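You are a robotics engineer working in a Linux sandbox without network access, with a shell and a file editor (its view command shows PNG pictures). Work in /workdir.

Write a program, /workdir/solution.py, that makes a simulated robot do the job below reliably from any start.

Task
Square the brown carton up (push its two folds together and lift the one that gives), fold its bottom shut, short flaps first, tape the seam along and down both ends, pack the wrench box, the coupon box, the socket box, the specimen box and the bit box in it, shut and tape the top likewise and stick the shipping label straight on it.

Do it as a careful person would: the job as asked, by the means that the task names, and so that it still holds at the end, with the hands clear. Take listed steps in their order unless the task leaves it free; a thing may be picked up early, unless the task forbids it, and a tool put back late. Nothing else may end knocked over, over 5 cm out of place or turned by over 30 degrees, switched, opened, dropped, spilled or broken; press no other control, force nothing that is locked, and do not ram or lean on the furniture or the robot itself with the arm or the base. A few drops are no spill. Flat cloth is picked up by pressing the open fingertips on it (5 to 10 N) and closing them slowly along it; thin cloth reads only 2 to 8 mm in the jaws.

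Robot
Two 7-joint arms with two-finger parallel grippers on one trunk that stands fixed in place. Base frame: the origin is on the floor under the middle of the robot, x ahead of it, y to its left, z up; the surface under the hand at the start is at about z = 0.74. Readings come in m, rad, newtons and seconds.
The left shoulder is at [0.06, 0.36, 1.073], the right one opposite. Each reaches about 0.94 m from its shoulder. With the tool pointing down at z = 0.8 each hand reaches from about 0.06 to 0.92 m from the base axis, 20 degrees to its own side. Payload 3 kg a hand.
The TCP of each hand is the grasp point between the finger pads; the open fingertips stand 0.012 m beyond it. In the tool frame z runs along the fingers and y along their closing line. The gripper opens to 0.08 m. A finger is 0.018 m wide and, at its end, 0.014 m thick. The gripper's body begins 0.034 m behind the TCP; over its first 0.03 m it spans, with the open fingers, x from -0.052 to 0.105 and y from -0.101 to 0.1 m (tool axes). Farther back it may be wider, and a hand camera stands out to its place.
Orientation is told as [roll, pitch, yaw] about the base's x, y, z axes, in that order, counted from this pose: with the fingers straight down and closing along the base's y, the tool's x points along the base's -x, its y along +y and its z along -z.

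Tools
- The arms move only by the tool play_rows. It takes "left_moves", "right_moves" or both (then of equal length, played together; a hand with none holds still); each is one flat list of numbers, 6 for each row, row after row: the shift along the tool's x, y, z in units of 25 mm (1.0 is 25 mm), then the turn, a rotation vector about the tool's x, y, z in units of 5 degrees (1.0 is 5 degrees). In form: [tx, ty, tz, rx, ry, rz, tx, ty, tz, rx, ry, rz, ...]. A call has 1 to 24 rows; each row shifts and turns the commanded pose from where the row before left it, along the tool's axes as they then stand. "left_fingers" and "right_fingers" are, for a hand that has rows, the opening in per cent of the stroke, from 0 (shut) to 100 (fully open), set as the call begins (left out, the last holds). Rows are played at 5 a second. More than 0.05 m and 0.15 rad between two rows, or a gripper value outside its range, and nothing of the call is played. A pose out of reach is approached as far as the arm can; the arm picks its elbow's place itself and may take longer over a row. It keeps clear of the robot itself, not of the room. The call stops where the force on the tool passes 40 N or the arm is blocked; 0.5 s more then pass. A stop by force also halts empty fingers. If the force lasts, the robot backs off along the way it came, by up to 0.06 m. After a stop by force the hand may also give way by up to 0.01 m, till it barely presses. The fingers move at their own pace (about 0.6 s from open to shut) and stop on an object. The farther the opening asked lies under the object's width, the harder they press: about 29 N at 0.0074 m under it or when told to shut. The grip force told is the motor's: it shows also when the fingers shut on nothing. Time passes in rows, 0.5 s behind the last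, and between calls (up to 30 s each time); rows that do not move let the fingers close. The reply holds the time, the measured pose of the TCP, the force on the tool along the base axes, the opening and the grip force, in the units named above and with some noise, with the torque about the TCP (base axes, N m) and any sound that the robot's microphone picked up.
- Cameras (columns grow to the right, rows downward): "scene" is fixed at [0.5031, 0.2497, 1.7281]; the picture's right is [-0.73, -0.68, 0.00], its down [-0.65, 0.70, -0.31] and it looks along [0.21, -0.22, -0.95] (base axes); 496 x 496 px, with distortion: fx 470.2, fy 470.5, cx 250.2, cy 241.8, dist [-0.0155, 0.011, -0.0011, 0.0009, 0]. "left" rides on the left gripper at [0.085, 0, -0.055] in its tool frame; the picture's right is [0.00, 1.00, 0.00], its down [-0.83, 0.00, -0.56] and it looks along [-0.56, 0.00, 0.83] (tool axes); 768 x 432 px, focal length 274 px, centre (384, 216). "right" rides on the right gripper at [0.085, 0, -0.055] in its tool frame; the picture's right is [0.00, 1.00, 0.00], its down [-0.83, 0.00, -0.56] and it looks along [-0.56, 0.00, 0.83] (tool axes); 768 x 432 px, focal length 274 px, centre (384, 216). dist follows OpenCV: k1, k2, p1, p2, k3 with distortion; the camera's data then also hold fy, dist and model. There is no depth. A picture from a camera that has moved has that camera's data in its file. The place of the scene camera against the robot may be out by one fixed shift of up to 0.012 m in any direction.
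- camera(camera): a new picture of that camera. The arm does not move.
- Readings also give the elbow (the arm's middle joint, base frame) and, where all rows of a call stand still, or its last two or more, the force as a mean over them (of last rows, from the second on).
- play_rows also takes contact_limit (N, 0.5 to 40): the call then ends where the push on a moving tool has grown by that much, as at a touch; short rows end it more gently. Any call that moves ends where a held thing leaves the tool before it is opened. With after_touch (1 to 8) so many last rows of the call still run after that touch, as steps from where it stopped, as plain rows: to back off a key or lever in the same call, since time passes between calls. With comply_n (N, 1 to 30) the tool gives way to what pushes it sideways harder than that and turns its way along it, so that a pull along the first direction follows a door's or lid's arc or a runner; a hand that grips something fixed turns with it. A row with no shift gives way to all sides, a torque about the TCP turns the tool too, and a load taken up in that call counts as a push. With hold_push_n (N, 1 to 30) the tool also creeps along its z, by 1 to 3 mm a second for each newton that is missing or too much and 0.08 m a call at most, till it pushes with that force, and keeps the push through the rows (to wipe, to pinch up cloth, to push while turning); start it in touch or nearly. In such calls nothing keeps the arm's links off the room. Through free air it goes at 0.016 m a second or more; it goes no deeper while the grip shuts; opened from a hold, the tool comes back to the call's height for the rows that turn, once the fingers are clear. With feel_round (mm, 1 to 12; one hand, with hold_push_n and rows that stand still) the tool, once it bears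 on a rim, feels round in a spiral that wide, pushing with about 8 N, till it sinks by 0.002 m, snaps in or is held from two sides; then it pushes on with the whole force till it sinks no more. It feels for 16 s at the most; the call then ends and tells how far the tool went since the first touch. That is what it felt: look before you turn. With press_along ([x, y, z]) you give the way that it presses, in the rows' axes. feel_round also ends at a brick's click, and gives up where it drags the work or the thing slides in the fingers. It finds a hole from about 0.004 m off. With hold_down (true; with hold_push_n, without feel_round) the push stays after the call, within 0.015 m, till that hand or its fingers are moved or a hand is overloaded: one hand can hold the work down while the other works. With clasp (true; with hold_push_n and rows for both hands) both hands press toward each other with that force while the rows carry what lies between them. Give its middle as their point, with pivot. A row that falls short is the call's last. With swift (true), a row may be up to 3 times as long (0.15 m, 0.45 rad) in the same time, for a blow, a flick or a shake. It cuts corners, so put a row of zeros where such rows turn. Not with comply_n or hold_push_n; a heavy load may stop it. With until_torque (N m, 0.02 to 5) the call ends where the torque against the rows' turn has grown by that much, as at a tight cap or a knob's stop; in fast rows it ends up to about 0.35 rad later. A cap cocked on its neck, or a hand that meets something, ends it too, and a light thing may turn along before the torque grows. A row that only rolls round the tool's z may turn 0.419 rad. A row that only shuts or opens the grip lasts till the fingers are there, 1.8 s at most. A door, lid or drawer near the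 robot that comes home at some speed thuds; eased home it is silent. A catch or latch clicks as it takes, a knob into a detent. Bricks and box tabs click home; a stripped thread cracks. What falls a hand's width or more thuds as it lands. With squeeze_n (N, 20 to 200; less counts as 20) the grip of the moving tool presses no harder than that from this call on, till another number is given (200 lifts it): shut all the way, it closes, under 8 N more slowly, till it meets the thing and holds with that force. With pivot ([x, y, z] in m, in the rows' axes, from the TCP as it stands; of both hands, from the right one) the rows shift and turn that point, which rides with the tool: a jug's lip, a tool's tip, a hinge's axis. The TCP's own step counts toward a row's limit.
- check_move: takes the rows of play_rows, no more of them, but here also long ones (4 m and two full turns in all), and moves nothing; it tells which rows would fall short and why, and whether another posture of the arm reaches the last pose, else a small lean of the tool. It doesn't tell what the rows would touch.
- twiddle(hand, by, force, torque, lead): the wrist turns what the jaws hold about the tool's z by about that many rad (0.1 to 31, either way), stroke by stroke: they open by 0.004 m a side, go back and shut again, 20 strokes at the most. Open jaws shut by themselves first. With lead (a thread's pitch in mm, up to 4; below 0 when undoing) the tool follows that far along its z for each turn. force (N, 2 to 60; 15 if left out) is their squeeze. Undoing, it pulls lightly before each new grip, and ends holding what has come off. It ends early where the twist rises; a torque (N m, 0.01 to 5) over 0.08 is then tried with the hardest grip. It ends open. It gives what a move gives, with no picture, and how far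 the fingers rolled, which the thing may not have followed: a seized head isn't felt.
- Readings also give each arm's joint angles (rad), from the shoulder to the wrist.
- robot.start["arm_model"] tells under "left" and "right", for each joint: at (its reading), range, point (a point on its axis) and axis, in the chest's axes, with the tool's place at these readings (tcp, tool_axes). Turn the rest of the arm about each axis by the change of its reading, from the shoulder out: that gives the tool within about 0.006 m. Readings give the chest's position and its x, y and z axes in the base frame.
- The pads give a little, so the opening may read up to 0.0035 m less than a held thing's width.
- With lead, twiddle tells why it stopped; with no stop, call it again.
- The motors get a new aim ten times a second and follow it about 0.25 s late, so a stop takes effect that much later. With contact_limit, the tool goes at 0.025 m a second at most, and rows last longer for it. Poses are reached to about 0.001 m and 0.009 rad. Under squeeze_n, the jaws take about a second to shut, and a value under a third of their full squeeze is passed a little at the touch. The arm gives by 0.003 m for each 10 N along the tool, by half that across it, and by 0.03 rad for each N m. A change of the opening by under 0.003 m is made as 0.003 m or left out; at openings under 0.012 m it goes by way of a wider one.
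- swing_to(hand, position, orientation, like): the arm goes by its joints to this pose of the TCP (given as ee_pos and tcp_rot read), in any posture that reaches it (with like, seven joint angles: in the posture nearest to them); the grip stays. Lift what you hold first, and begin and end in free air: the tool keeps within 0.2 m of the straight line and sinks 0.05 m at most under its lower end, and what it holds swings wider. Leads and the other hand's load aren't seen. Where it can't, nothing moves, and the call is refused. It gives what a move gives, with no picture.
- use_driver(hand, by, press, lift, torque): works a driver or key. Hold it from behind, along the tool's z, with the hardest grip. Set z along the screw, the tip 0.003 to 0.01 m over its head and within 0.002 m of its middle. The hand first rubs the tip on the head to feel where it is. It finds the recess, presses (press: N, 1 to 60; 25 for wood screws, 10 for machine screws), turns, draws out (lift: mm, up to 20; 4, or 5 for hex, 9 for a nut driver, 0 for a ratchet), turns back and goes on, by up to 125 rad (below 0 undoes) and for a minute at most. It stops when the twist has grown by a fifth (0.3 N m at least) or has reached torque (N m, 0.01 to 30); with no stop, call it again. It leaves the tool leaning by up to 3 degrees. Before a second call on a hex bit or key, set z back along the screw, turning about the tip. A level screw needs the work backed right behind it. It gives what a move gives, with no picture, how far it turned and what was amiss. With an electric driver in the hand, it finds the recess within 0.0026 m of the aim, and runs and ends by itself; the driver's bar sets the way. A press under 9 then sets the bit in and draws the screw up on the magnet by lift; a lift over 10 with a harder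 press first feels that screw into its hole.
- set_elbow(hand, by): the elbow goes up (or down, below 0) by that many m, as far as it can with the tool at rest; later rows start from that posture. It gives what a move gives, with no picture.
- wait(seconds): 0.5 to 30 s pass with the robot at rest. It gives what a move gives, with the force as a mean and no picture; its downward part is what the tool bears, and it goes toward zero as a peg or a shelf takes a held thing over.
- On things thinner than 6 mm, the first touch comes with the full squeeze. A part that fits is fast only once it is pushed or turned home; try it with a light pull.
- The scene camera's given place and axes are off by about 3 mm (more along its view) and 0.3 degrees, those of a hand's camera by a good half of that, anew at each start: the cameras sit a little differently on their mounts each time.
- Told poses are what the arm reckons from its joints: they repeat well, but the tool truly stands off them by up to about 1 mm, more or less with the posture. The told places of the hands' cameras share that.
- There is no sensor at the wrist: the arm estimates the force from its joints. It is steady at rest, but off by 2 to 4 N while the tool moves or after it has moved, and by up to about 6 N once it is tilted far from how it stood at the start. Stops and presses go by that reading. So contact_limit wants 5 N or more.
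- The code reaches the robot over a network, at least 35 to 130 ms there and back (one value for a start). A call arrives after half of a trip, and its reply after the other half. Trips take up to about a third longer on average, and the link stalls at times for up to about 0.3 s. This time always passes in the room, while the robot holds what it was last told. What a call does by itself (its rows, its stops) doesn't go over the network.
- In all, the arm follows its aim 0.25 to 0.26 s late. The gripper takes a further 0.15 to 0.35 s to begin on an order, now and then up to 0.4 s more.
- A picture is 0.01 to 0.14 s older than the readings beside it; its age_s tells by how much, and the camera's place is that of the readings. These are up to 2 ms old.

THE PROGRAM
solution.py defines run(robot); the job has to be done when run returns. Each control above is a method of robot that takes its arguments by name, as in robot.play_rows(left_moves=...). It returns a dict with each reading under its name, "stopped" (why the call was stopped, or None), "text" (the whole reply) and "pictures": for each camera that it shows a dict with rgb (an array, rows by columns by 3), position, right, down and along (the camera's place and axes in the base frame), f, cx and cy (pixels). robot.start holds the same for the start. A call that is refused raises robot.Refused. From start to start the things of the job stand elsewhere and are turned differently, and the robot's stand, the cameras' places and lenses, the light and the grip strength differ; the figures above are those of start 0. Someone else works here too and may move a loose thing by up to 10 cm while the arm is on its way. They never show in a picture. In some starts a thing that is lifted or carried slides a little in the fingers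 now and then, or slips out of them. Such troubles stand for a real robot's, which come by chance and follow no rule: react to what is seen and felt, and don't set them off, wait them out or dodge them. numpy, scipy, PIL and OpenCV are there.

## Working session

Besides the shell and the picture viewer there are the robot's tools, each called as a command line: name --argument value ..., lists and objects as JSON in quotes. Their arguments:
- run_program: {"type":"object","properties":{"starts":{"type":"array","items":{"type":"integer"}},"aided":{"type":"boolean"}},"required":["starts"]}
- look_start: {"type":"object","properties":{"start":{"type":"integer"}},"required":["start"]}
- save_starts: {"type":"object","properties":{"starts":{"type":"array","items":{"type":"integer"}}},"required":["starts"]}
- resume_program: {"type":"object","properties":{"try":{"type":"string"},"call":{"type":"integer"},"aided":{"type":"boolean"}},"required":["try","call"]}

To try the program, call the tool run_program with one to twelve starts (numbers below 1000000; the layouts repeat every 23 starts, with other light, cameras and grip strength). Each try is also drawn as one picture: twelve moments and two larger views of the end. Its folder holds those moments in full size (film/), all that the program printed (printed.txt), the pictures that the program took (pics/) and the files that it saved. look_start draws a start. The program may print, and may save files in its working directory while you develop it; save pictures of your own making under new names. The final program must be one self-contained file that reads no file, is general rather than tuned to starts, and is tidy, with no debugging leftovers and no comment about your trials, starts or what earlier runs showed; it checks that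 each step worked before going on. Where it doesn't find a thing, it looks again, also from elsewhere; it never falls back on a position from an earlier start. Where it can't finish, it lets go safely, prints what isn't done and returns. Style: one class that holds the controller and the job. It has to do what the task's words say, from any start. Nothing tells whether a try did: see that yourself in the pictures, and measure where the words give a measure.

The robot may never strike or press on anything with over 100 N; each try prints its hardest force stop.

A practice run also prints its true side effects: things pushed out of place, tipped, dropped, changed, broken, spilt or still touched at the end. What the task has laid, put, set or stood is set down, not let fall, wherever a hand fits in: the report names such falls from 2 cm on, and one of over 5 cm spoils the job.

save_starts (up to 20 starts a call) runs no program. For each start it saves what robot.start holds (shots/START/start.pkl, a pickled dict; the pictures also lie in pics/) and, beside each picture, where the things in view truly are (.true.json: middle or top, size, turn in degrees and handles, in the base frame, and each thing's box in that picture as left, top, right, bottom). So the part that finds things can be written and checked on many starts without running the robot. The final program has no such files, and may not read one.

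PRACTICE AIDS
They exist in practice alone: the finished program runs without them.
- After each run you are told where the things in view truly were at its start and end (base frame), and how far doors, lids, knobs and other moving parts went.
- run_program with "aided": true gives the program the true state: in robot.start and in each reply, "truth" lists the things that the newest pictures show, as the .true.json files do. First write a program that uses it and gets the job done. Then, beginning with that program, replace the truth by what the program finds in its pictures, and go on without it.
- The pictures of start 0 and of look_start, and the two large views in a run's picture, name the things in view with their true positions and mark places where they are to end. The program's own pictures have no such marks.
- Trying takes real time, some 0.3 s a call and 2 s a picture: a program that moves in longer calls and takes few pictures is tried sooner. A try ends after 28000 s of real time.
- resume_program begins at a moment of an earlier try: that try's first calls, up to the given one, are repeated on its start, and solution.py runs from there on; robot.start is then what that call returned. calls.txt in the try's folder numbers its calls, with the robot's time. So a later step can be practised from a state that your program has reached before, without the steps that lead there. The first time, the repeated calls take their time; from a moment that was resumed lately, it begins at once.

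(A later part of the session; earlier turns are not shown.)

View /workdir/tmp/m.png

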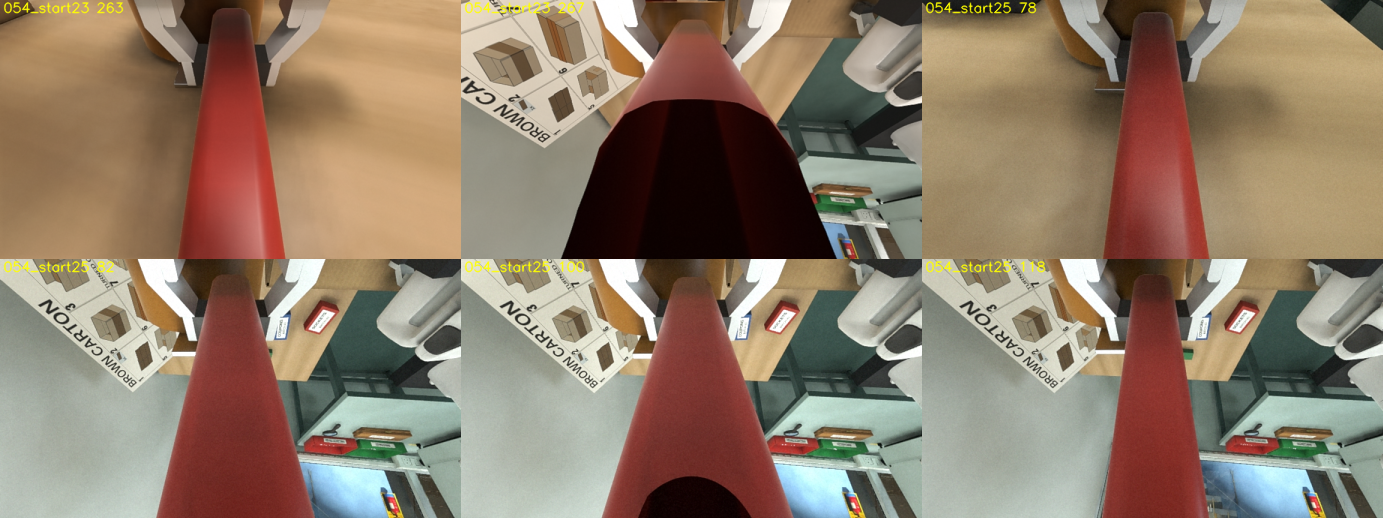

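```bash
cd /workdir && wc -l src/*.py && cat build.sh && cat src/a_geom.py
```

```text
  146 src/a_geom.py
  230 src/a_shapes.py
  146 src/b_motion.py
  111 src/c_vision.py
  673 src/d_job.py
  108 src/z_dev.py
 1414 total
#!/bin/bash
set -e
# build.sh [truth|assist|free] ; without an argument the clean program
cd /workdir/src; cat a_geom.py a_shapes.py b_motion.py c_vision.py d_job.py > ../solution.py
if [ -n "$1" ]; then sed "s/MODE='truth'/MODE='$1'/" z_dev.py >> ../solution.py; fi
if [ -n "$2" ]; then cat /workdir/$2 >> ../solution.py; fi
python3 -m py_compile ../solution.py
"""Squares up a flat carton, packs it, tapes it and labels it with two arms.

Poses are 4 x 4 matrices in the base frame; lengths are in metres, angles in
degrees. Two-handed moves are planned for the left hand in the carton's frame
and mirrored for the right.
"""
import itertools

import cv2
import numpy as np
from scipy.spatial.transform import Rotation

LEFT, RIGHT = "left", "right"
HANDS = (LEFT, RIGHT)
X, Y, Z = np.eye(3)
MIRROR = np.diag([1.0, -1.0, 1.0, 1.0])


def shift(x=0.0, y=0.0, z=0.0):
    pose = np.eye(4)
    pose[:3, 3] = x, y, z
    return pose


def turn(axis, angle):
    pose = np.eye(4)
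    pose[:3, :3] = Rotation.from_rotvec(axis * np.radians(angle)).as_matrix()
    return pose


def aim(z, x):
    """The orientation with these z and x axes."""
    pose = np.eye(4)
    pose[:3, :3] = np.column_stack([x, np.cross(z, x), z])
    return pose


def place(x, y, yaw):
    """The frame of a thing on the table; its origin is at floor height."""
    return shift(x, y) @ turn(Z, yaw)


def mirror(pose):
    return MIRROR @ pose @ MIRROR


def apply(pose, points):
    return np.asarray(points) @ pose[:3, :3].T + pose[:3, 3]


def yaw_of(pose):
    return np.degrees(np.arctan2(pose[1, 0], pose[0, 0]))


def sin_cos(angle):
    return np.sin(np.radians(angle)), np.cos(np.radians(angle))


def difference(a, b):
    """The shift (base axes) and the rotation vector (a's axes) from a to b."""
    return b[:3, 3] - a[:3, 3], Rotation.from_matrix(a[:3, :3].T @ b[:3, :3]).as_rotvec()


def apart(a, b):
    """The distance and the angle between two poses."""
    step, twist = difference(a, b)
    return np.linalg.norm(step), np.degrees(np.linalg.norm(twist))


def near(a, b, distance, angle):
    return bool(np.all(np.less_equal(apart(a, b), (distance, angle))))


def between(a, b, part):
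    step, twist = difference(a, b)
    pose = shift(*step * part) @ a
    pose[:3, :3] = a[:3, :3] @ Rotation.from_rotvec(twist * part).as_matrix()
    return pose


def sweep(start, end, step=6.0):
    """Evenly spaced angles after start, up to end."""
    return np.linspace(start, end, int(abs(end - start) / step) + 2)[1:]


def patch(frame, xs, ys, z):
    """Points that cover a level rectangle."""
    grid = [np.linspace(low, high, int((high - low) / 0.006) + 2) for low, high in (xs, ys)]
    return apply(frame, [(x, y, z) for x, y in itertools.product(*grid)])


def room(frame, blocks, points):
    """The least distance from the points to blocks given by their corners in a frame."""
    local = apply(np.linalg.inv(frame), points)
    least = np.inf
    for low, high in blocks:
        out = np.maximum(np.subtract(low, local), np.subtract(local, high))
        signed = np.linalg.norm(np.maximum(out, 0), axis=1) + np.minimum(out.max(axis=1), 0)
        least = min(least, signed.min(initial=np.inf))
    return least


# The hand, named after the side that its camera is on when it points down.
CAMERA_BEHIND = aim(-Z, -X)
CAMERA_OUTSIDE = aim(-Z, Y)
OVERLOOK = shift(0.58, 0.24, 1.03) @ turn(Y, -10) @ CAMERA_BEHIND
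BESIDE = shift(0.68, 0.21) @ CAMERA_OUTSIDE
TIP, FINGER_HALF, FINGER_THICK, OPEN = 0.012, 0.009, 0.014, 0.08
TIP_EDGES = [(-FINGER_HALF, 0, TIP), (FINGER_HALF, 0, TIP)]
SHOULDER = {LEFT: np.array([0.06, 0.36, 1.073]), RIGHT: np.array([0.06, -0.36, 1.073])}

# The carton: half sizes between the creases and over the board, and the heights
# of its upper face when it stands on its open top flaps and on its shut bottom.
TABLE = 0.74
BOARD, SLOT = 0.0035, 0.003
HALF_L, HALF_W, FLAP = 0.105, 0.075, 0.075
OUTER_L, OUTER_W, HALF_TUBE = HALF_L + BOARD, HALF_W + BOARD, 0.123
LEFT_FOLD, RIGHT_FOLD = HALF_L, -HALF_L - 2 * HALF_W
BOTTOM_FACE, TOP_FACE = 0.9155, 0.8425
WORKPLACE = place(0.672, -0.065, 0)

# The tape gun's frame is at its roller, with x pointing away from the handle.
GUN_HEIGHT, ROLLER, ROLL, HUB, ROLL_TOP = 0.769, 0.012, 0.053, 0.036, 0.7935
ROLL_AT, HANDLE_Y, HANDLE_ENDS = (-0.103, 0.059), 0.0316, (-0.293, -0.163)
GUN_GRIP = shift(-0.182, HANDLE_Y, GUN_HEIGHT) @ CAMERA_BEHIND
HANDLE_WIDTH, HALF_TAPE, GUN_END = 0.019, 0.024, OUTER_L + ROLLER

# The label's frame is at its middle, with x pointing into the feeder.
LABEL_HEIGHT, LABEL_HALF, LABEL_HINGE, LABEL_PITCH = 0.815, (0.05, 0.032), -0.0167, 54
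LABEL_PINCH = turn(Y, LABEL_PITCH) @ aim(X, -Y) @ shift(z=-TIP)

# Colours against the table's wood, as logarithms: brightness, red over green, blue over
# green, then how far the first and the other two may stray.
RED, GREEN = (-0.55, 0.62, 0.17, 1.0, 0.35), (-0.15, -0.53, -0.05, 0.9, 0.25)
BLUE, YELLOW = (-0.35, -0.48, 0.65, 0.9, 0.28), (0.1, -0.02, -0.52, 0.6, 0.25)
WHITE, DARK = (0.4, -0.15, 0.25, 0.4, 0.15), (-0.9, -0.2, 0.35, 0.7, 0.25)

# Each box: its size, its colour and where it is let go in the carton (along, to which
# side, on what height).
BOXES = {
    "wrench": ((0.15, 0.036, 0.022), GREEN, (0.02, -1, 0.747)),
    "coupon": ((0.09, 0.04, 0.024), BLUE, (-0.047, 1, 0.747)),
    "socket": ((0.08, 0.052, 0.032), RED, (0.048, 1, 0.747)),
    "specimen": ((0.072, 0.04, 0.03), YELLOW, (-0.014, -1, 0.769)),
    "bit": ((0.06, 0.045, 0.028), WHITE, (0.035, 1, 0.779)),
}
```

```bash
cd /workdir && cat src/a_shapes.py src/b_motion.py
```

```text
# Shapes are lists of rectangles, each a corner and two sides; a line has one side only.


def cuboid(low, high):
    sides = np.diag(np.subtract(high, low))
    return [(low + sides[i] * end, sides[i - 1], sides[i - 2]) for i in range(3) for end in (0, 1)]


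def line(start, end):
    return start, end - start, np.zeros(3)


def level(xs, ys, z):
    return [(np.array([xs[0], ys[0], z]), X * (xs[1] - xs[0]), Y * (ys[1] - ys[0]))]


def circle(centre, radius, z):
    points = np.array([(*centre, z)]) + [radius * turn(Z, angle)[:3, 0] for angle in range(0, 361, 15)]
    return [line(*ends) for ends in zip(points, points[1:])]


def moved(pose, shape):
    return [(apply(pose, corner), pose[:3, :3] @ u, pose[:3, :3] @ v) for corner, u, v in shape]


def flat_shape():
    """The four upper flaps of the flat carton, with the layer under them at the folds."""
    slot = np.array([0, LEFT_FOLD - 2 * HALF_W, 0.7525])
    shape = []
    for fold, wall in (((0, LEFT_FOLD, 0.7475), 0.0445), ((0, RIGHT_FOLD, 0.7525), 0.048)):
        inset = np.copysign(SLOT, fold[1]) * Y
        for out in (X, -X):
            corner = fold - inset + wall * out
            shape += [(corner, FLAP * out, slot - fold + 2 * inset),
                      (corner, FLAP * out, (TABLE - fold[2]) * Z)]
    return shape


def lying_shape(lean):
    """The tube on its side, with its upright walls leaning to the right by that much."""
    sin, cos = sin_cos(lean)
    corner = np.array([0, -HALF_L - BOARD / 2, TABLE])
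    width, wall = (2 * HALF_L + BOARD) * Y, (2 * HALF_W + BOARD) * (Z * cos - Y * sin)
    return [(start - half * X, 2 * half * X, side) for start, side, half in (
        (corner, width, HALF_TUBE), (corner + wall, width, HALF_TUBE),
        (corner, wall, HALF_TUBE - BOARD), (corner + width, wall, HALF_TUBE - BOARD))]


def carton_shape(face, short, long):
    """The standing carton, its pairs of short and long upper flaps folded inward by these angles."""
    shape = []
    for yaw, angles, out, half, z in ((0, short, HALF_L, HALF_W, face - 0.008),
                                      (90, long, HALF_W, HALF_L, face - 0.0045)):
        wall = np.array([BOARD / 2, -half, TABLE]), 2 * half * Y, (z - TABLE) * Z
        flap = np.array([BOARD / 2, SLOT - half, 0]), 2 * (half - SLOT) * Y, FLAP * Z
        for end, angle in zip((0, 180), np.broadcast_to(angles, 2)):
            side = turn(Z, yaw + end) @ shift(out)
            shape += moved(side, [wall]) + moved(side @ shift(z=z) @ turn(Y, -angle), [flap])
    return shape


def taped_shape(face):
    return (cuboid((-HALF_L - 0.001, -HALF_W - 0.001, TABLE), (HALF_L + 0.001, HALF_W + 0.001, face - 0.003))
            + level((-HALF_L, HALF_L), (-HALF_TAPE, HALF_TAPE), face - 0.0025))


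def box_shape(size, inset=0.0):
    x, y = np.array(size[:2]) / 2 - inset
    return cuboid((-x, -y, TABLE + inset), (x, y, TABLE + size[2]))


def handle_shape(inset=0.0):
    return cuboid(np.add((HANDLE_ENDS[0], HANDLE_Y - HANDLE_WIDTH / 2, 0.753), inset),
                  np.subtract((HANDLE_ENDS[1], HANDLE_Y + HANDLE_WIDTH / 2, 0.785), inset))


def label_shape(z, inset=0.0):
    x, y = np.subtract(LABEL_HALF, inset)
    return level((-x, x), (-y, y), z)


def outline(shape, eye):
    """Points on the shape's edges that can be seen from the eye, and the edges' directions."""
    rows = []
    for corner, u, v in shape:
        for start, side in ((corner, u), (corner + v, u), (corner, v), (corner + u, v)):
            length, ray = np.linalg.norm(side), start + side / 2 - eye
            count = int(np.ceil(np.linalg.norm(np.cross(side, ray)) / (ray @ ray) / 0.03))
            rows += [(*start + side * (i + 0.5) / count, *side / length) for i in range(count)]
    rows = np.array(rows)
    rows = rows[np.unique(rows[:, :3].round(4), axis=0, return_index=True)[1]]
    rays = rows[:, :3] - eye
    seen = np.ones(len(rows), bool)
    for corner, u, v in shape:
        normal = np.cross(u, v)
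        part = (corner - eye) @ normal / (rays @ normal + 1e-15)
        hit = eye + part[:, None] * rays - corner
        inside = [np.abs(hit @ side - side @ side / 2) < side @ side * 0.499 for side in (u, v)]
        seen &= ~((part > 0) & (part < 0.995) & inside[0] & inside[1])
    return rows[seen, :3], rows[seen, 3:]


# Pictures

WAYS = 16


def project(view, points):
    local = (points - view["eye"]) @ view["axes"]
    return view["centre"] + view["f"] * local[..., :2] / np.maximum(local[..., 2:], 1e-3)


def sample(view, image, points):
    """The image's values at those of the points that are in view."""
    u, v = pixels_of(view, points)
    return image[v, u][view["free"][v, u] > 0]


def pixels_of(view, points):
    last = np.array(view["free"].shape[::-1]) - 1
    return np.moveaxis(np.rint(np.clip(project(view, points), 0, last)).astype(int), -1, 0)


def blanked(view, bodies):
    """The view without the pixels that these bodies, each given by its corners, cover."""
    free = view["free"].copy()
    for corners in bodies:
        if np.all((corners - view["eye"]) @ view["axes"][:, 2] > 0.01):
            cv2.fillConvexPoly(free, cv2.convexHull(project(view, corners).astype(np.int32)), 0)
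    return {**view, "free": free}


def make_view(picture, hand, gap):
    """A hand's picture with its camera, its edges and the pixels free of fingers."""
    image = np.log(np.ascontiguousarray(picture["rgb"], np.float32) + 12)
    mix = np.float32([[0, 1, 0], [1, -1, -1], [0, 0, 1]])
    view = {"eye": np.array(picture["position"]), "f": picture["f"],
            "centre": np.array([picture["cx"], picture["cy"]]),
            "axes": np.column_stack([picture[axis] for axis in ("right", "down", "along")]),
            "edges": edge_maps(image), "colours": cv2.GaussianBlur(image, (0, 0), 0.7) @ mix,
            "free": np.pad(np.ones(np.subtract(image.shape[:2], 6), np.uint8), 3)}
    profile = ((-0.002, 0.014), (0.017, 0.014), (0.004, -0.02), (0.03, -0.03))
    fingers = [[(x, side * (gap / 2 + out), z) for x in (-0.011, 0.011) for out, z in profile]
               for side in (-1, 1)]
    return blanked(view, apply(hand, fingers))


def handle_marks(view):
    """The pixel row where the red handle in the hand ends, and its width near the camera."""
    u = int(view["centre"][0])
    strip = view["colours"][-75:, u - 14:u + 15].mean(axis=1) * (0.5, 1, 1)
    end = np.linalg.norm(strip[2:] - strip[:-2], axis=1).argmax()
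    red = view["colours"][10:60, u - 130:u + 130, 1:].sum(axis=2) > 0.25
    return np.array([end, np.median(red.sum(axis=1))])


def likeness(view, colour):
    """How like the colour (0 to 255) each pixel is; shade counts for little."""
    wood = sample(view, view["colours"], patch(np.eye(4), (0.55, 0.95), (-0.55, 0.45), TABLE))
    misfit = (view["colours"] - np.median(wood, axis=0) - colour[:3]) / (colour[3], colour[4], colour[4])
    return (255 * np.exp(-(misfit ** 2).sum(axis=2))).astype(np.uint8)


def edge_maps(image):
    """For each direction, how clearly (0 to 255) a straight edge runs that way through each pixel."""
    slope_x, slope_y = (cv2.Sobel(image, -1, dx, 1 - dx, scale=0.125) for dx in (1, 0))
    u, v = np.meshgrid(*[np.arange(-7, 8)] * 2)
    maps = []
    for way in range(WAYS):
        sin, cos = sin_cos(180 * way / WAYS)
        stroke = np.exp(-(u * cos + v * sin) ** 2 / 40 - (v * cos - u * sin) ** 2 / 1.2)
        across = cv2.filter2D(slope_y * float(cos) - slope_x * float(sin), -1, stroke / stroke.sum())
        strength = np.sqrt(cv2.transform(across ** 2, np.full((1, 3), 1 / 3)))
        maps.append(np.maximum(strength - cv2.GaussianBlur(strength, (0, 0), 4), 0))
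    maps = np.maximum(np.array(maps) - np.median(np.max(maps, axis=0)), 0)
    strongest = cv2.dilate(maps.max(axis=0), np.ones((7, 7), np.uint8))
    return np.array([cv2.GaussianBlur(way, (0, 0), 1.7) for way in 255 * maps / (strongest + 0.004)], np.uint8)


def support(view, maps, points, directions, places):
    """For each place (x, y, yaw in radians), the maps' sum at the points and how many are in view."""
    def placed(local):
        turned = (local[:, 0] + 1j * local[:, 1]) * np.exp(1j * places[:, 2:])
        return np.stack(np.broadcast_arrays(turned.real + places[:, :1], turned.imag + places[:, 1:2],
                                            local[:, 2]), axis=-1)

    points, way = placed(points), 0
    if len(maps) > 1:
        run = project(view, points + 0.002 * (placed(directions) - placed(0 * directions)))
        run -= project(view, points)
        way = np.rint(np.arctan2(run[..., 1], run[..., 0]) * WAYS / np.pi).astype(int) % WAYS
    u, v = pixels_of(view, points)
    free = view["free"][v, u]
    return (maps[way, v, u] * free).sum(axis=1) / 255, free.sum(axis=1)


def fit(shape, views, guess, span, turn_span, paints=()):
    """The place near the guess where a shape best matches the views, and how well (0 to 1).

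    The matches are those of the shape's edges and of each paint, which is a shape whose
    edges lie in a colour, and that colour.
    """
    parts = [shape] + [part for part, _ in paints]
    evidence = [[view["edges"]] + [likeness(view, colour)[None] for _, colour in paints]
                for view in views]
    step = np.clip(span / 10, 0.002, 0.008)
    unit = np.array([1, 1, 1 / max(np.hypot(*corner[:2]) for corner, _, _ in shape)])
    reach = np.ceil(np.array([span, span, np.radians(turn_span)]) / (step * unit)).astype(int)
    grid = np.array(list(itertools.product(*(range(-n, n + 1) for n in reach))))
    places = np.array([*guess[:2, 3], np.radians(yaw_of(guess))]) + grid * step * unit
    around = np.array(list(itertools.product((-1, 0, 1), repeat=3)))
    while step > 0.0003:
        sums = np.zeros((2, len(parts), len(places)))
        for view, layers in zip(views, evidence):
            eye = apply(np.linalg.inv(guess), view["eye"])
            for layer, (part, maps) in enumerate(zip(parts, layers)):
                points, directions = outline(part, eye)
                slack = int(0.6 * step * view["f"] / np.linalg.norm(points.mean(axis=0) - eye))
                maps = np.array([cv2.dilate(image, np.ones((2 * slack + 1,) * 2)) for image in maps])
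                for first in range(0, len(places), 1000):
                    batch = slice(first, first + 1000)
                    sums[:, layer, batch] += support(view, maps, points, directions, places[batch])
                sums[1, layer] += 0.1 * len(points)
        matches = sums[0] / sums[1]
        order = np.argsort(-(matches.sum(axis=0) + matches[0]))[:40]
        guess = place(*places[order[0], :2], np.degrees(places[order[0], 2]))
        step /= 2
        places = np.unique((places[order, None] + around * step * unit).reshape(-1, 3).round(7), axis=0)
    return guess, matches[:, order[0]]


class Packer:
    """Controls the robot and does the job."""

    def __init__(self, robot):
        self.robot = robot
        self.reading = robot.start
        self.told = {hand: self.pose(hand) for hand in HANDS}
        self.carton = None
        self.gun = None
        self.has_gun = False
        self.label = None
        self.boxes = {}

    # Moving

    def pose(self, hand):
        pose = shift(*self.reading[hand + "_ee_pos"])
        pose[:3, :3] = Rotation.from_euler("xyz", self.reading[hand + "_tcp_rot"]).as_matrix()
        return pose @ CAMERA_BEHIND

    def gap(self, hand):
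        return self.reading[hand + "_finger_gap"]

    def holds(self, hand, width):
        return abs(self.gap(hand) + 0.0015 - width) < 0.005

    def move(self, ways, step=0.04, swing=7.5, fingers=None, settle=0, **options):
        """Lead each hand through its poses, by at most step and swing a row."""
        tracks = {hand: [self.told[hand]] for hand in ways}
        for goals in zip(*ways.values()):
            legs = [(track, track[-1], goal) for track, goal in zip(tracks.values(), goals)]
            spans = np.array([apart(start, goal) for _, start, goal in legs]) / (step, swing)
            count = max(1, int(np.ceil(spans.max() - 1e-6)))
            for track, start, goal in legs:
                track += [between(start, goal, (i + 1) / count) for i in range(count)]
        for track in tracks.values():
            track += [track[-1]] * settle
        rows = len(next(iter(tracks.values()))) - 1
        for first in range(0, rows, 24):
            self.play({hand: track[first:first + 25] for hand, track in tracks.items()},
                      fingers, options)

    def play(self, tracks, fingers, options):
        call = dict(options)
        for hand, track in tracks.items():
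            rows = []
            for start, goal in zip(track, track[1:]):
                step, twist = difference(start, goal)
                rows += [*(step @ start[:3, :3] / 0.025), *(np.degrees(twist) / 5)]
            call[hand + "_moves"] = [float(value) for value in rows]
            if fingers is not None:
                call[hand + "_fingers"] = float(np.clip(100 * fingers / OPEN, 0, 100))
        self.reading = self.robot.play_rows(**call)
        stopped = self.reading["stopped"]
        for hand, track in tracks.items():
            cut_short = stopped or f"{hand} hand out of reach" in self.reading["text"]
            self.told[hand] = self.pose(hand) if cut_short else track[-1]
        if stopped:
            raise RuntimeError(f"the move was stopped: {stopped}")
        for hand, track in tracks.items():
            if not near(self.told[hand], track[-1], 0.004, 3):
                raise RuntimeError(f"the {hand} hand fell short of its pose")

    def go(self, hand, *poses, **options):
        self.move({hand: poses}, **options)

    def go_by(self, hand, x, y, z, **options):
        self.go(hand, shift(x, y, z) @ self.told[hand], **options)

    def go_both(self, frame, poses, **options):
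        self.move({LEFT: [frame @ pose for pose in poses],
                   RIGHT: [frame @ mirror(pose) for pose in poses]}, **options)

    def spread(self, out, up):
        self.move({LEFT: [shift(0, out, up) @ self.told[LEFT]],
                   RIGHT: [shift(0, -out, up) @ self.told[RIGHT]]})

    def set_fingers(self, hand, gap):
        self.go_by(hand, 0, 0, 0, fingers=gap, settle=3)

    def wait(self, seconds):
        self.reading = self.robot.wait(seconds=seconds)

    def withdraw(self, hand):
        """Open the fingers a little, draw the hand back along them and raise it."""
        if self.told[hand][2, 3] < 0.98:
            self.set_fingers(hand, self.gap(hand) + 0.015)
            self.go(hand, self.told[hand] @ shift(z=-0.05), step=0.015)
            self.go_by(hand, 0, 0, max(1.0 - self.told[hand][2, 3], 0))

    def attempt(self, action, *arguments):
        """Tell whether the action went through without trouble."""
        try:
            action(*arguments)
        except (RuntimeError, self.robot.Refused) as trouble:
            print(f"Trouble in {action.__name__}: {trouble}")
            return False
        return True

    @staticmethod
    def within_reach(hand, pose):
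        wrist = apply(pose, (0, 0, -0.2104)) - SHOULDER[hand]
        along = wrist @ pose[:3, 2]
        return np.hypot(np.sqrt(wrist @ wrist - along ** 2) - 0.088, along) < 0.703

    def reachable(self, hand, pose):
        """The pose, drawn toward the shoulder as far as the arm needs."""
        inward = SHOULDER[hand] - pose[:3, 3]
        for _ in range(30):
            if not self.within_reach(hand, pose):
                pose = shift(*0.01 * inward[:2]) @ pose
        return pose

    @staticmethod
    def hand_room(pose, gap, points):
        """How near the hand comes to the points."""
        blocks = [((-0.026, -0.101, -0.11), (0.026, 0.101, -0.034)),
                  ((-0.052, -0.03, -0.082), (0.11, 0.03, -0.045)),
                  ((-0.045, -0.045, -0.3), (0.045, 0.045, -0.11))]
        for side in (-1, 1):
            for thick, low, high in ((FINGER_THICK, -0.008, TIP), (0.025, -0.034, -0.008)):
                inner, outer = sorted((side * gap / 2, side * (gap / 2 + thick)))
                blocks.append(((-FINGER_HALF, inner, low), (FINGER_HALF, outer, high)))
        return room(pose, blocks, points)

    @staticmethod
    def leaning(tilt):
        """The left hand pointing down and inward, its camera outside."""
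        return turn(X, -tilt) @ CAMERA_OUTSIDE

    @staticmethod
    def on_flap(hinge, out, angle, radius, hand, tips, press=0.0, inside=False):
        """The pose in which the tips bear on a flap that is folded inward by the angle."""
        sin, cos = sin_cos(angle)
        normal, along = out * cos + Z * sin, Z * cos - out * sin
        if inside:
            normal = -normal
        tips = apply(hand, tips)
        clear = (0 if inside else BOARD) - press - (tips @ normal).min()
        return shift(*hinge + normal * clear + along * (radius - (tips @ along).mean())) @ hand

    def on_long_flap(self, face, angle, radius, tilt, press=0.0, inside=False):
        hinge = np.array([0, HALF_W, face - BOARD])
        return self.on_flap(hinge, Y, angle, radius, self.leaning(tilt), TIP_EDGES, press, inside)
```

```bash
cd /workdir && cat src/c_vision.py; cat src/z_dev.py
```

```text
    # Seeing

    def look(self, hand):
        picture = self.robot.camera(camera=hand)["pictures"][hand]
        return make_view(picture, self.pose(hand), self.gap(hand))

    def search(self, what, hands, see, movers=None):
        """Look with these hands till see finds something in the views, also from elsewhere."""
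        for step in (None, (0, 0, 0.05), (-0.06, 0, 0.02), (0.1, 0, 0)):
            if step:
                self.move({hand: [self.reachable(hand, shift(*step) @ self.told[hand])]
                           for hand in movers or hands}, settle=2)
            found = see([self.look(hand) for hand in hands])
            if found:
                return found
        raise RuntimeError(f"{what} is not to be seen")

    def see_carton(self, views, *shapes, span=0.04):
        """Place the carton by the first shape; tell whether it matches better than the others."""
        for reach in ((span, 250 * span), (0.16, 45)):
            frame, (match,) = fit(shapes[0], views, self.carton, *reach)
            if match > 0.16:
                if any(fit(other, views, frame, 0.002, 0.5)[1][0] > match for other in shapes[1:]):
                    return False
                self.carton = frame
                return True
        return False

    def box_top(self, name):
        frame, (length, width, height) = self.boxes[name]
        return patch(frame, (-length / 2, length / 2), (-width / 2, width / 2), TABLE + height)

    def see_box(self, views, name):
        """Look for a box where it was, then everywhere, lying on any of its faces."""
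        def match(size, guess, *reach):
            return fit(box_shape(size), views, guess, *reach, [(box_shape(size, 0.004), colour)])

        (length, width, height), colour, _ = BOXES[name]
        others = [self.box_top(other) for other in self.boxes if other != name]
        views = [blanked(view, others) for view in views]
        searches = [(size, place(0.74, 0.26, 0), 0.22, 90) for size in
                    ((length, width, height), (length, height, width), (width, height, length))]
        if name in self.boxes:
            searches.insert(0, (*self.boxes[name][::-1], 0.01, 12))
        for size, *where in searches:
            frame, matches = match(size, *where)
            if np.all(matches > (0.2, 0.3)):
                self.boxes[name] = match(size, frame, 0.006, 6)[0], size
                return True
        return False

    def see_gun(self, views):
        middle = shift(0.15, -0.04)
        edges = handle_shape() + circle(ROLL_AT, HUB, ROLL_TOP) + circle(ROLL_AT, ROLL, ROLL_TOP)
        red = handle_shape(0.004) + circle(ROLL_AT, HUB - 0.008, ROLL_TOP)
        for reach in ((0.16, 45), (0.25, 180)):
            frame, matches = fit(moved(middle, edges), views, place(0.74, -0.47, 10), *reach,
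                                 [(moved(middle, red), RED)])
            if np.all(matches > (0.2, 0.55)):
                self.gun = frame @ middle
                return True
        return False

    def see_label(self, views):
        feeder = level((-0.02, 0.06), (-0.044, 0.044), LABEL_HEIGHT)
        frame, matches = fit(label_shape(LABEL_HEIGHT), views, place(0.88, -0.33, 0), 0.16, 45,
                             [(label_shape(LABEL_HEIGHT, 0.002), WHITE), (feeder, DARK)])
        if np.all(matches > (0.22, 0.4, 0.2)):
            self.label = frame
            return True
        return False

    def flank(self, height):
        """Hold the open hands to both sides of the carton, their cameras looking at it."""
        self.go_both(place(*self.carton[:2, 3], 0), [shift(0, 0.16, height) @ CAMERA_OUTSIDE],
                     fingers=OPEN, settle=2)

    def find_carton(self, *shapes):
        """Place the carton by the first shape, and return the views that showed it."""
        return self.search("the carton", HANDS, lambda views: self.see_carton(views, *shapes) and views)

    def survey(self):
        self.go_both(np.eye(4), [OVERLOOK], fingers=OPEN, settle=2)
        self.carton = place(0.71, -0.01, 0)
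        missing = {"the flat carton": lambda views: self.see_carton(views, flat_shape(), span=0.14),
                   "the tape gun": lambda views: self.see_gun(views[1:]),
                   "the label": lambda views: self.see_label(views[1:])}
        for name in BOXES:
            missing[f"the {name} box"] = lambda views, name=name: self.see_box(views[:1], name)

        def see_all(views):
            for what in [what for what, see in missing.items() if see(views)]:
                del missing[what]
            return not missing

        try:
            self.search("something", HANDS, see_all)
        except RuntimeError as trouble:
            raise RuntimeError(f"{', '.join(missing)}: {trouble}") from trouble

    def clutter(self, *without):
        """Points on the tops of the things that stand round the carton."""
        parts = [self.box_top(name) for name in self.boxes if name not in without]
        roll = patch(np.eye(4), (-ROLL, ROLL), (-ROLL, ROLL), ROLL_TOP + 0.003)
        roll = roll[np.hypot(roll[:, 0], roll[:, 1]) < ROLL + 0.002]
        parts += [apply(self.gun @ shift(*ROLL_AT), roll),
                  patch(self.gun, HANDLE_ENDS, (HANDLE_Y - 0.012, HANDLE_Y + 0.012), 0.788),
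                  patch(self.gun, (-0.06, ROLLER), (-ROLLER, 0.025), ROLL_TOP + 0.003),
                  patch(self.label, (-0.026, 0.092), (-0.06, 0.06), LABEL_HEIGHT)]
        return np.vstack(parts)


# ---------------- development wrapper ----------------
import pickle, sys, re, time
def _f(v,n=1): return '['+' '.join(f'{a:.{n}f}' for a in v)+']'
def _wrap(a,m): return (a+m/2)%m-m/2
_fit=fit; _fits=[]
def fit(*a,**k):
    r=_fit(*a,**k); _fits.append(_f(r[1]*100,0)); return r
_hm=handle_marks
def handle_marks(v):
    m=_hm(v); print('m',_f(m,0),end=' '); return m
class Dev(Packer):
    MODE='truth'
    def __init__(s,robot):
        super().__init__(robot); s.T={}; s.n=0; s.rec=0; s.shots=[]
    def where(s):
        f=sys._getframe(); o=[]
        while f:
            n=f.f_code.co_name
            if n not in('where','play','move','go','go_by','go_both','spread','set_fingers','follow','folds','roll','bend','log','look','note','report','search','find_carton','find_box','<dictcomp>','flank','<lambda>','<listcomp>','see_all','see') and not n.startswith('see_') and 'solution' in f.f_code.co_filename: o.append(f'{n}:{f.f_lineno}')
            f=f.f_back
        return o[0] if o else ''
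    def play(s,tracks,fingers,options):
        s.T={}
        try: return super().play(tracks,fingers,options)
        finally:
            s.n+=1; r=s.reading
            extra=[l for l in r['text'].split('\n') if not l.startswith(('clock','left_','right_','chest','left joints','right joints','stops so far'))]
            o=[f"{h[0]} e{_f((s.pose(h)[:3,3]-t[-1][:3,3])*1e3)} F{_f(r[h+'_contact_force'],0)} g{s.gap(h)*1e3:.1f} q{_f(r[h+'_joint angles'],1)}" for h,t in tracks.items()]
            s.log(f"{r['clock']:.0f}s",*o,*extra)
            if any(('heard' not in l or 'thud' in l) and 'contact' not in l for l in extra): print(s.n,s.where(),*[l[:90] for l in extra])
    def log(s,*a):
        with open('log.txt','a') as f: print(s.n,s.where(),*a,file=f)
    def wait(s,t): super().wait(t); s.n+=1
    def look(s,camera):
        real=s.robot
        class Tap:
            def camera(_,camera):
                r=real.camera(camera=camera); s.n+=1
                s.T.update({t['name']:t for t in r.get('truth') or []}); s.raw=dict(r['pictures'][camera]); return r
        s.robot=Tap()
        try: v=super().look(camera)
        finally: s.robot=real
        s.raw.update(camera=camera,gap=s.gap(camera),hand=s.pose(camera))
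        pickle.dump(dict(kind='look',where=s.where(),views=[{**s.raw,'rgb':cv2.imencode('.png',s.raw['rgb'])[1]}],T=s.T,carton=s.carton,gun=s.gun,label=s.label,boxes=s.boxes),open(f'look_{s.n:03d}_{s.where().split(":")[0]}.pkl','wb'))
        s.log('look',camera); return v
    def flaps(s):
        return ' '.join(f"{k.replace('brown carton ','').replace(' flap','').replace('bottom','b').replace('top','t').replace('wall','w').replace(' ','.')}:{t['now']:.0f}" for k,t in sorted(s.T.items()) if 'now' in t)
    def true_carton(s,flat,lying,guess):
        T=s.T
        if flat:
            if 'brown carton' in T: t=T['brown carton']; return place(*t['centre'][:2],t['yaw']+90)
            for k,d in (('brown carton back wall',-0.15),('brown carton left wall',0.03)):
                if k in T:
                    t=T[k]; a=_wrap(np.degrees(np.arctan2(t['axis'][1],t['axis'][0])),180); return place(*t['centre'][:2],a)@shift(0,-d)
            return None
        pts=[];ang=[]
        for k,t in T.items():
            if not k.startswith('brown carton') or 'inside' in k: continue
            side='front' if k=='brown carton' else k.split()[2]
            if lying and 'flap' in k: continue
            pts.append((side,np.array(t['pivot'] if 'flap' in k else t['centre'])[:2]))
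            if 'axis' in t and abs(t['axis'][2])<0.3: ang.append(np.degrees(np.arctan2(t['axis'][1],t['axis'][0])))
            if k=='brown carton': ang.append(t['yaw'])
        if not pts or not ang: return None
        g=yaw_of(guess); yaw=g+np.mean([_wrap(a-g,90) for a in ang]); W=turn(Z,yaw)[:2,:2]; c=[]
        for side,p in pts:
            d=0.105 if side in('left','right') else 0 if lying else 0.075
            opts=[p-W@(np.array(e)*d) for e in((1,0),(-1,0),(0,1),(0,-1))]
            c.append(min(opts,key=lambda o:np.linalg.norm(o-guess[:2,3])))
        return place(*np.mean(c,0),yaw)
    def report(s,tag,ok,got,true,old=None,sym=360,extra=''):
        o=[tag,'ok' if ok else 'NOT FOUND',*_fits]; _fits.clear(); bad=not ok
        if ok:
            o+=[_f(got[:2,3],3),f'{yaw_of(got):.1f}']
            if old is not None: o+=['moved',_f((got-old)[:2,3]*1e3,0)]
            if true is not None:
                e=(got[:2,3]-true[:2,3])*1e3; a=_wrap(yaw_of(got)-yaw_of(true),sym); o+=['err',_f(e),f'{a:.1f}d']; bad=np.linalg.norm(e)>7 or abs(a)>(8 if sym==180 else 3)
        s.log(*o,extra)
        if bad and not (not ok and tag in BOXES and s.where().startswith(('hover','pack'))): print(s.n,s.where(),*o)
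        return ok
    def see_carton(s,views,*shapes,**k):
        old=s.carton; _fits.clear(); ok=super().see_carton(views,*shapes,**k)
        return s.report('carton',ok,s.carton,s.true_carton(len(shapes[0])==8 and shapes[0][0][0][2]>0.745,len(shapes[0])==4,s.carton),old,extra=s.flaps())
    def see_box(s,views,name,*a,**k):
        old=s.boxes.get(name,[None])[0]; _fits.clear(); ok=super().see_box(views,name,*a,**k); t=s.T.get(name+' box')
        return s.report(name,ok,ok and s.boxes[name][0],t and place(*t['centre'][:2],t['yaw']),old,180)
    def see_gun(s,views):
        old=s.gun; _fits.clear(); ok=super().see_gun(views); t=s.T.get('red tape gun')
        return s.report('gun',ok,s.gun,t and place(*t['centre'][:2],t['yaw'])@shift(0.1407,-0.0487),old)
    def see_label(s,views):
        old=s.label; _fits.clear(); ok=super().see_label(views); t=s.T.get('shipping label')
        return s.report('label',ok,s.label,t and place(*t['centre'][:2],t['yaw']+90),old)
    def see_laid_label(s,views):
        _fits.clear(); ok=super().see_laid_label(views); r=np.linalg.inv(s.carton)@s.label
        print('label',*_fits,_f(r[:2,3]*1e3,0),f'{yaw_of(r):.1f}',end='; '); return ok
    def grip_box(s,name,g):
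        print(f"{name[:3]} f{g['free']*1e3:.0f} dip{g['dip']*1e3:.0f} o{g['offset']*1e3:.0f} y{yaw_of(g['pose']):.0f}",end='; '); super().grip_box(name,g)
    def attempt(s,action,*a):
        def tapped(*a):
            try: action(*a)
            except Exception as e:
                import traceback; print('@',s.n,[f'{f.name}:{f.lineno}' for f in traceback.extract_tb(e.__traceback__)][1:4],end=' '); raise
        tapped.__name__=action.__name__
        return super().attempt(tapped,*a)
def run(robot):
    Dev(robot).do_job()
```

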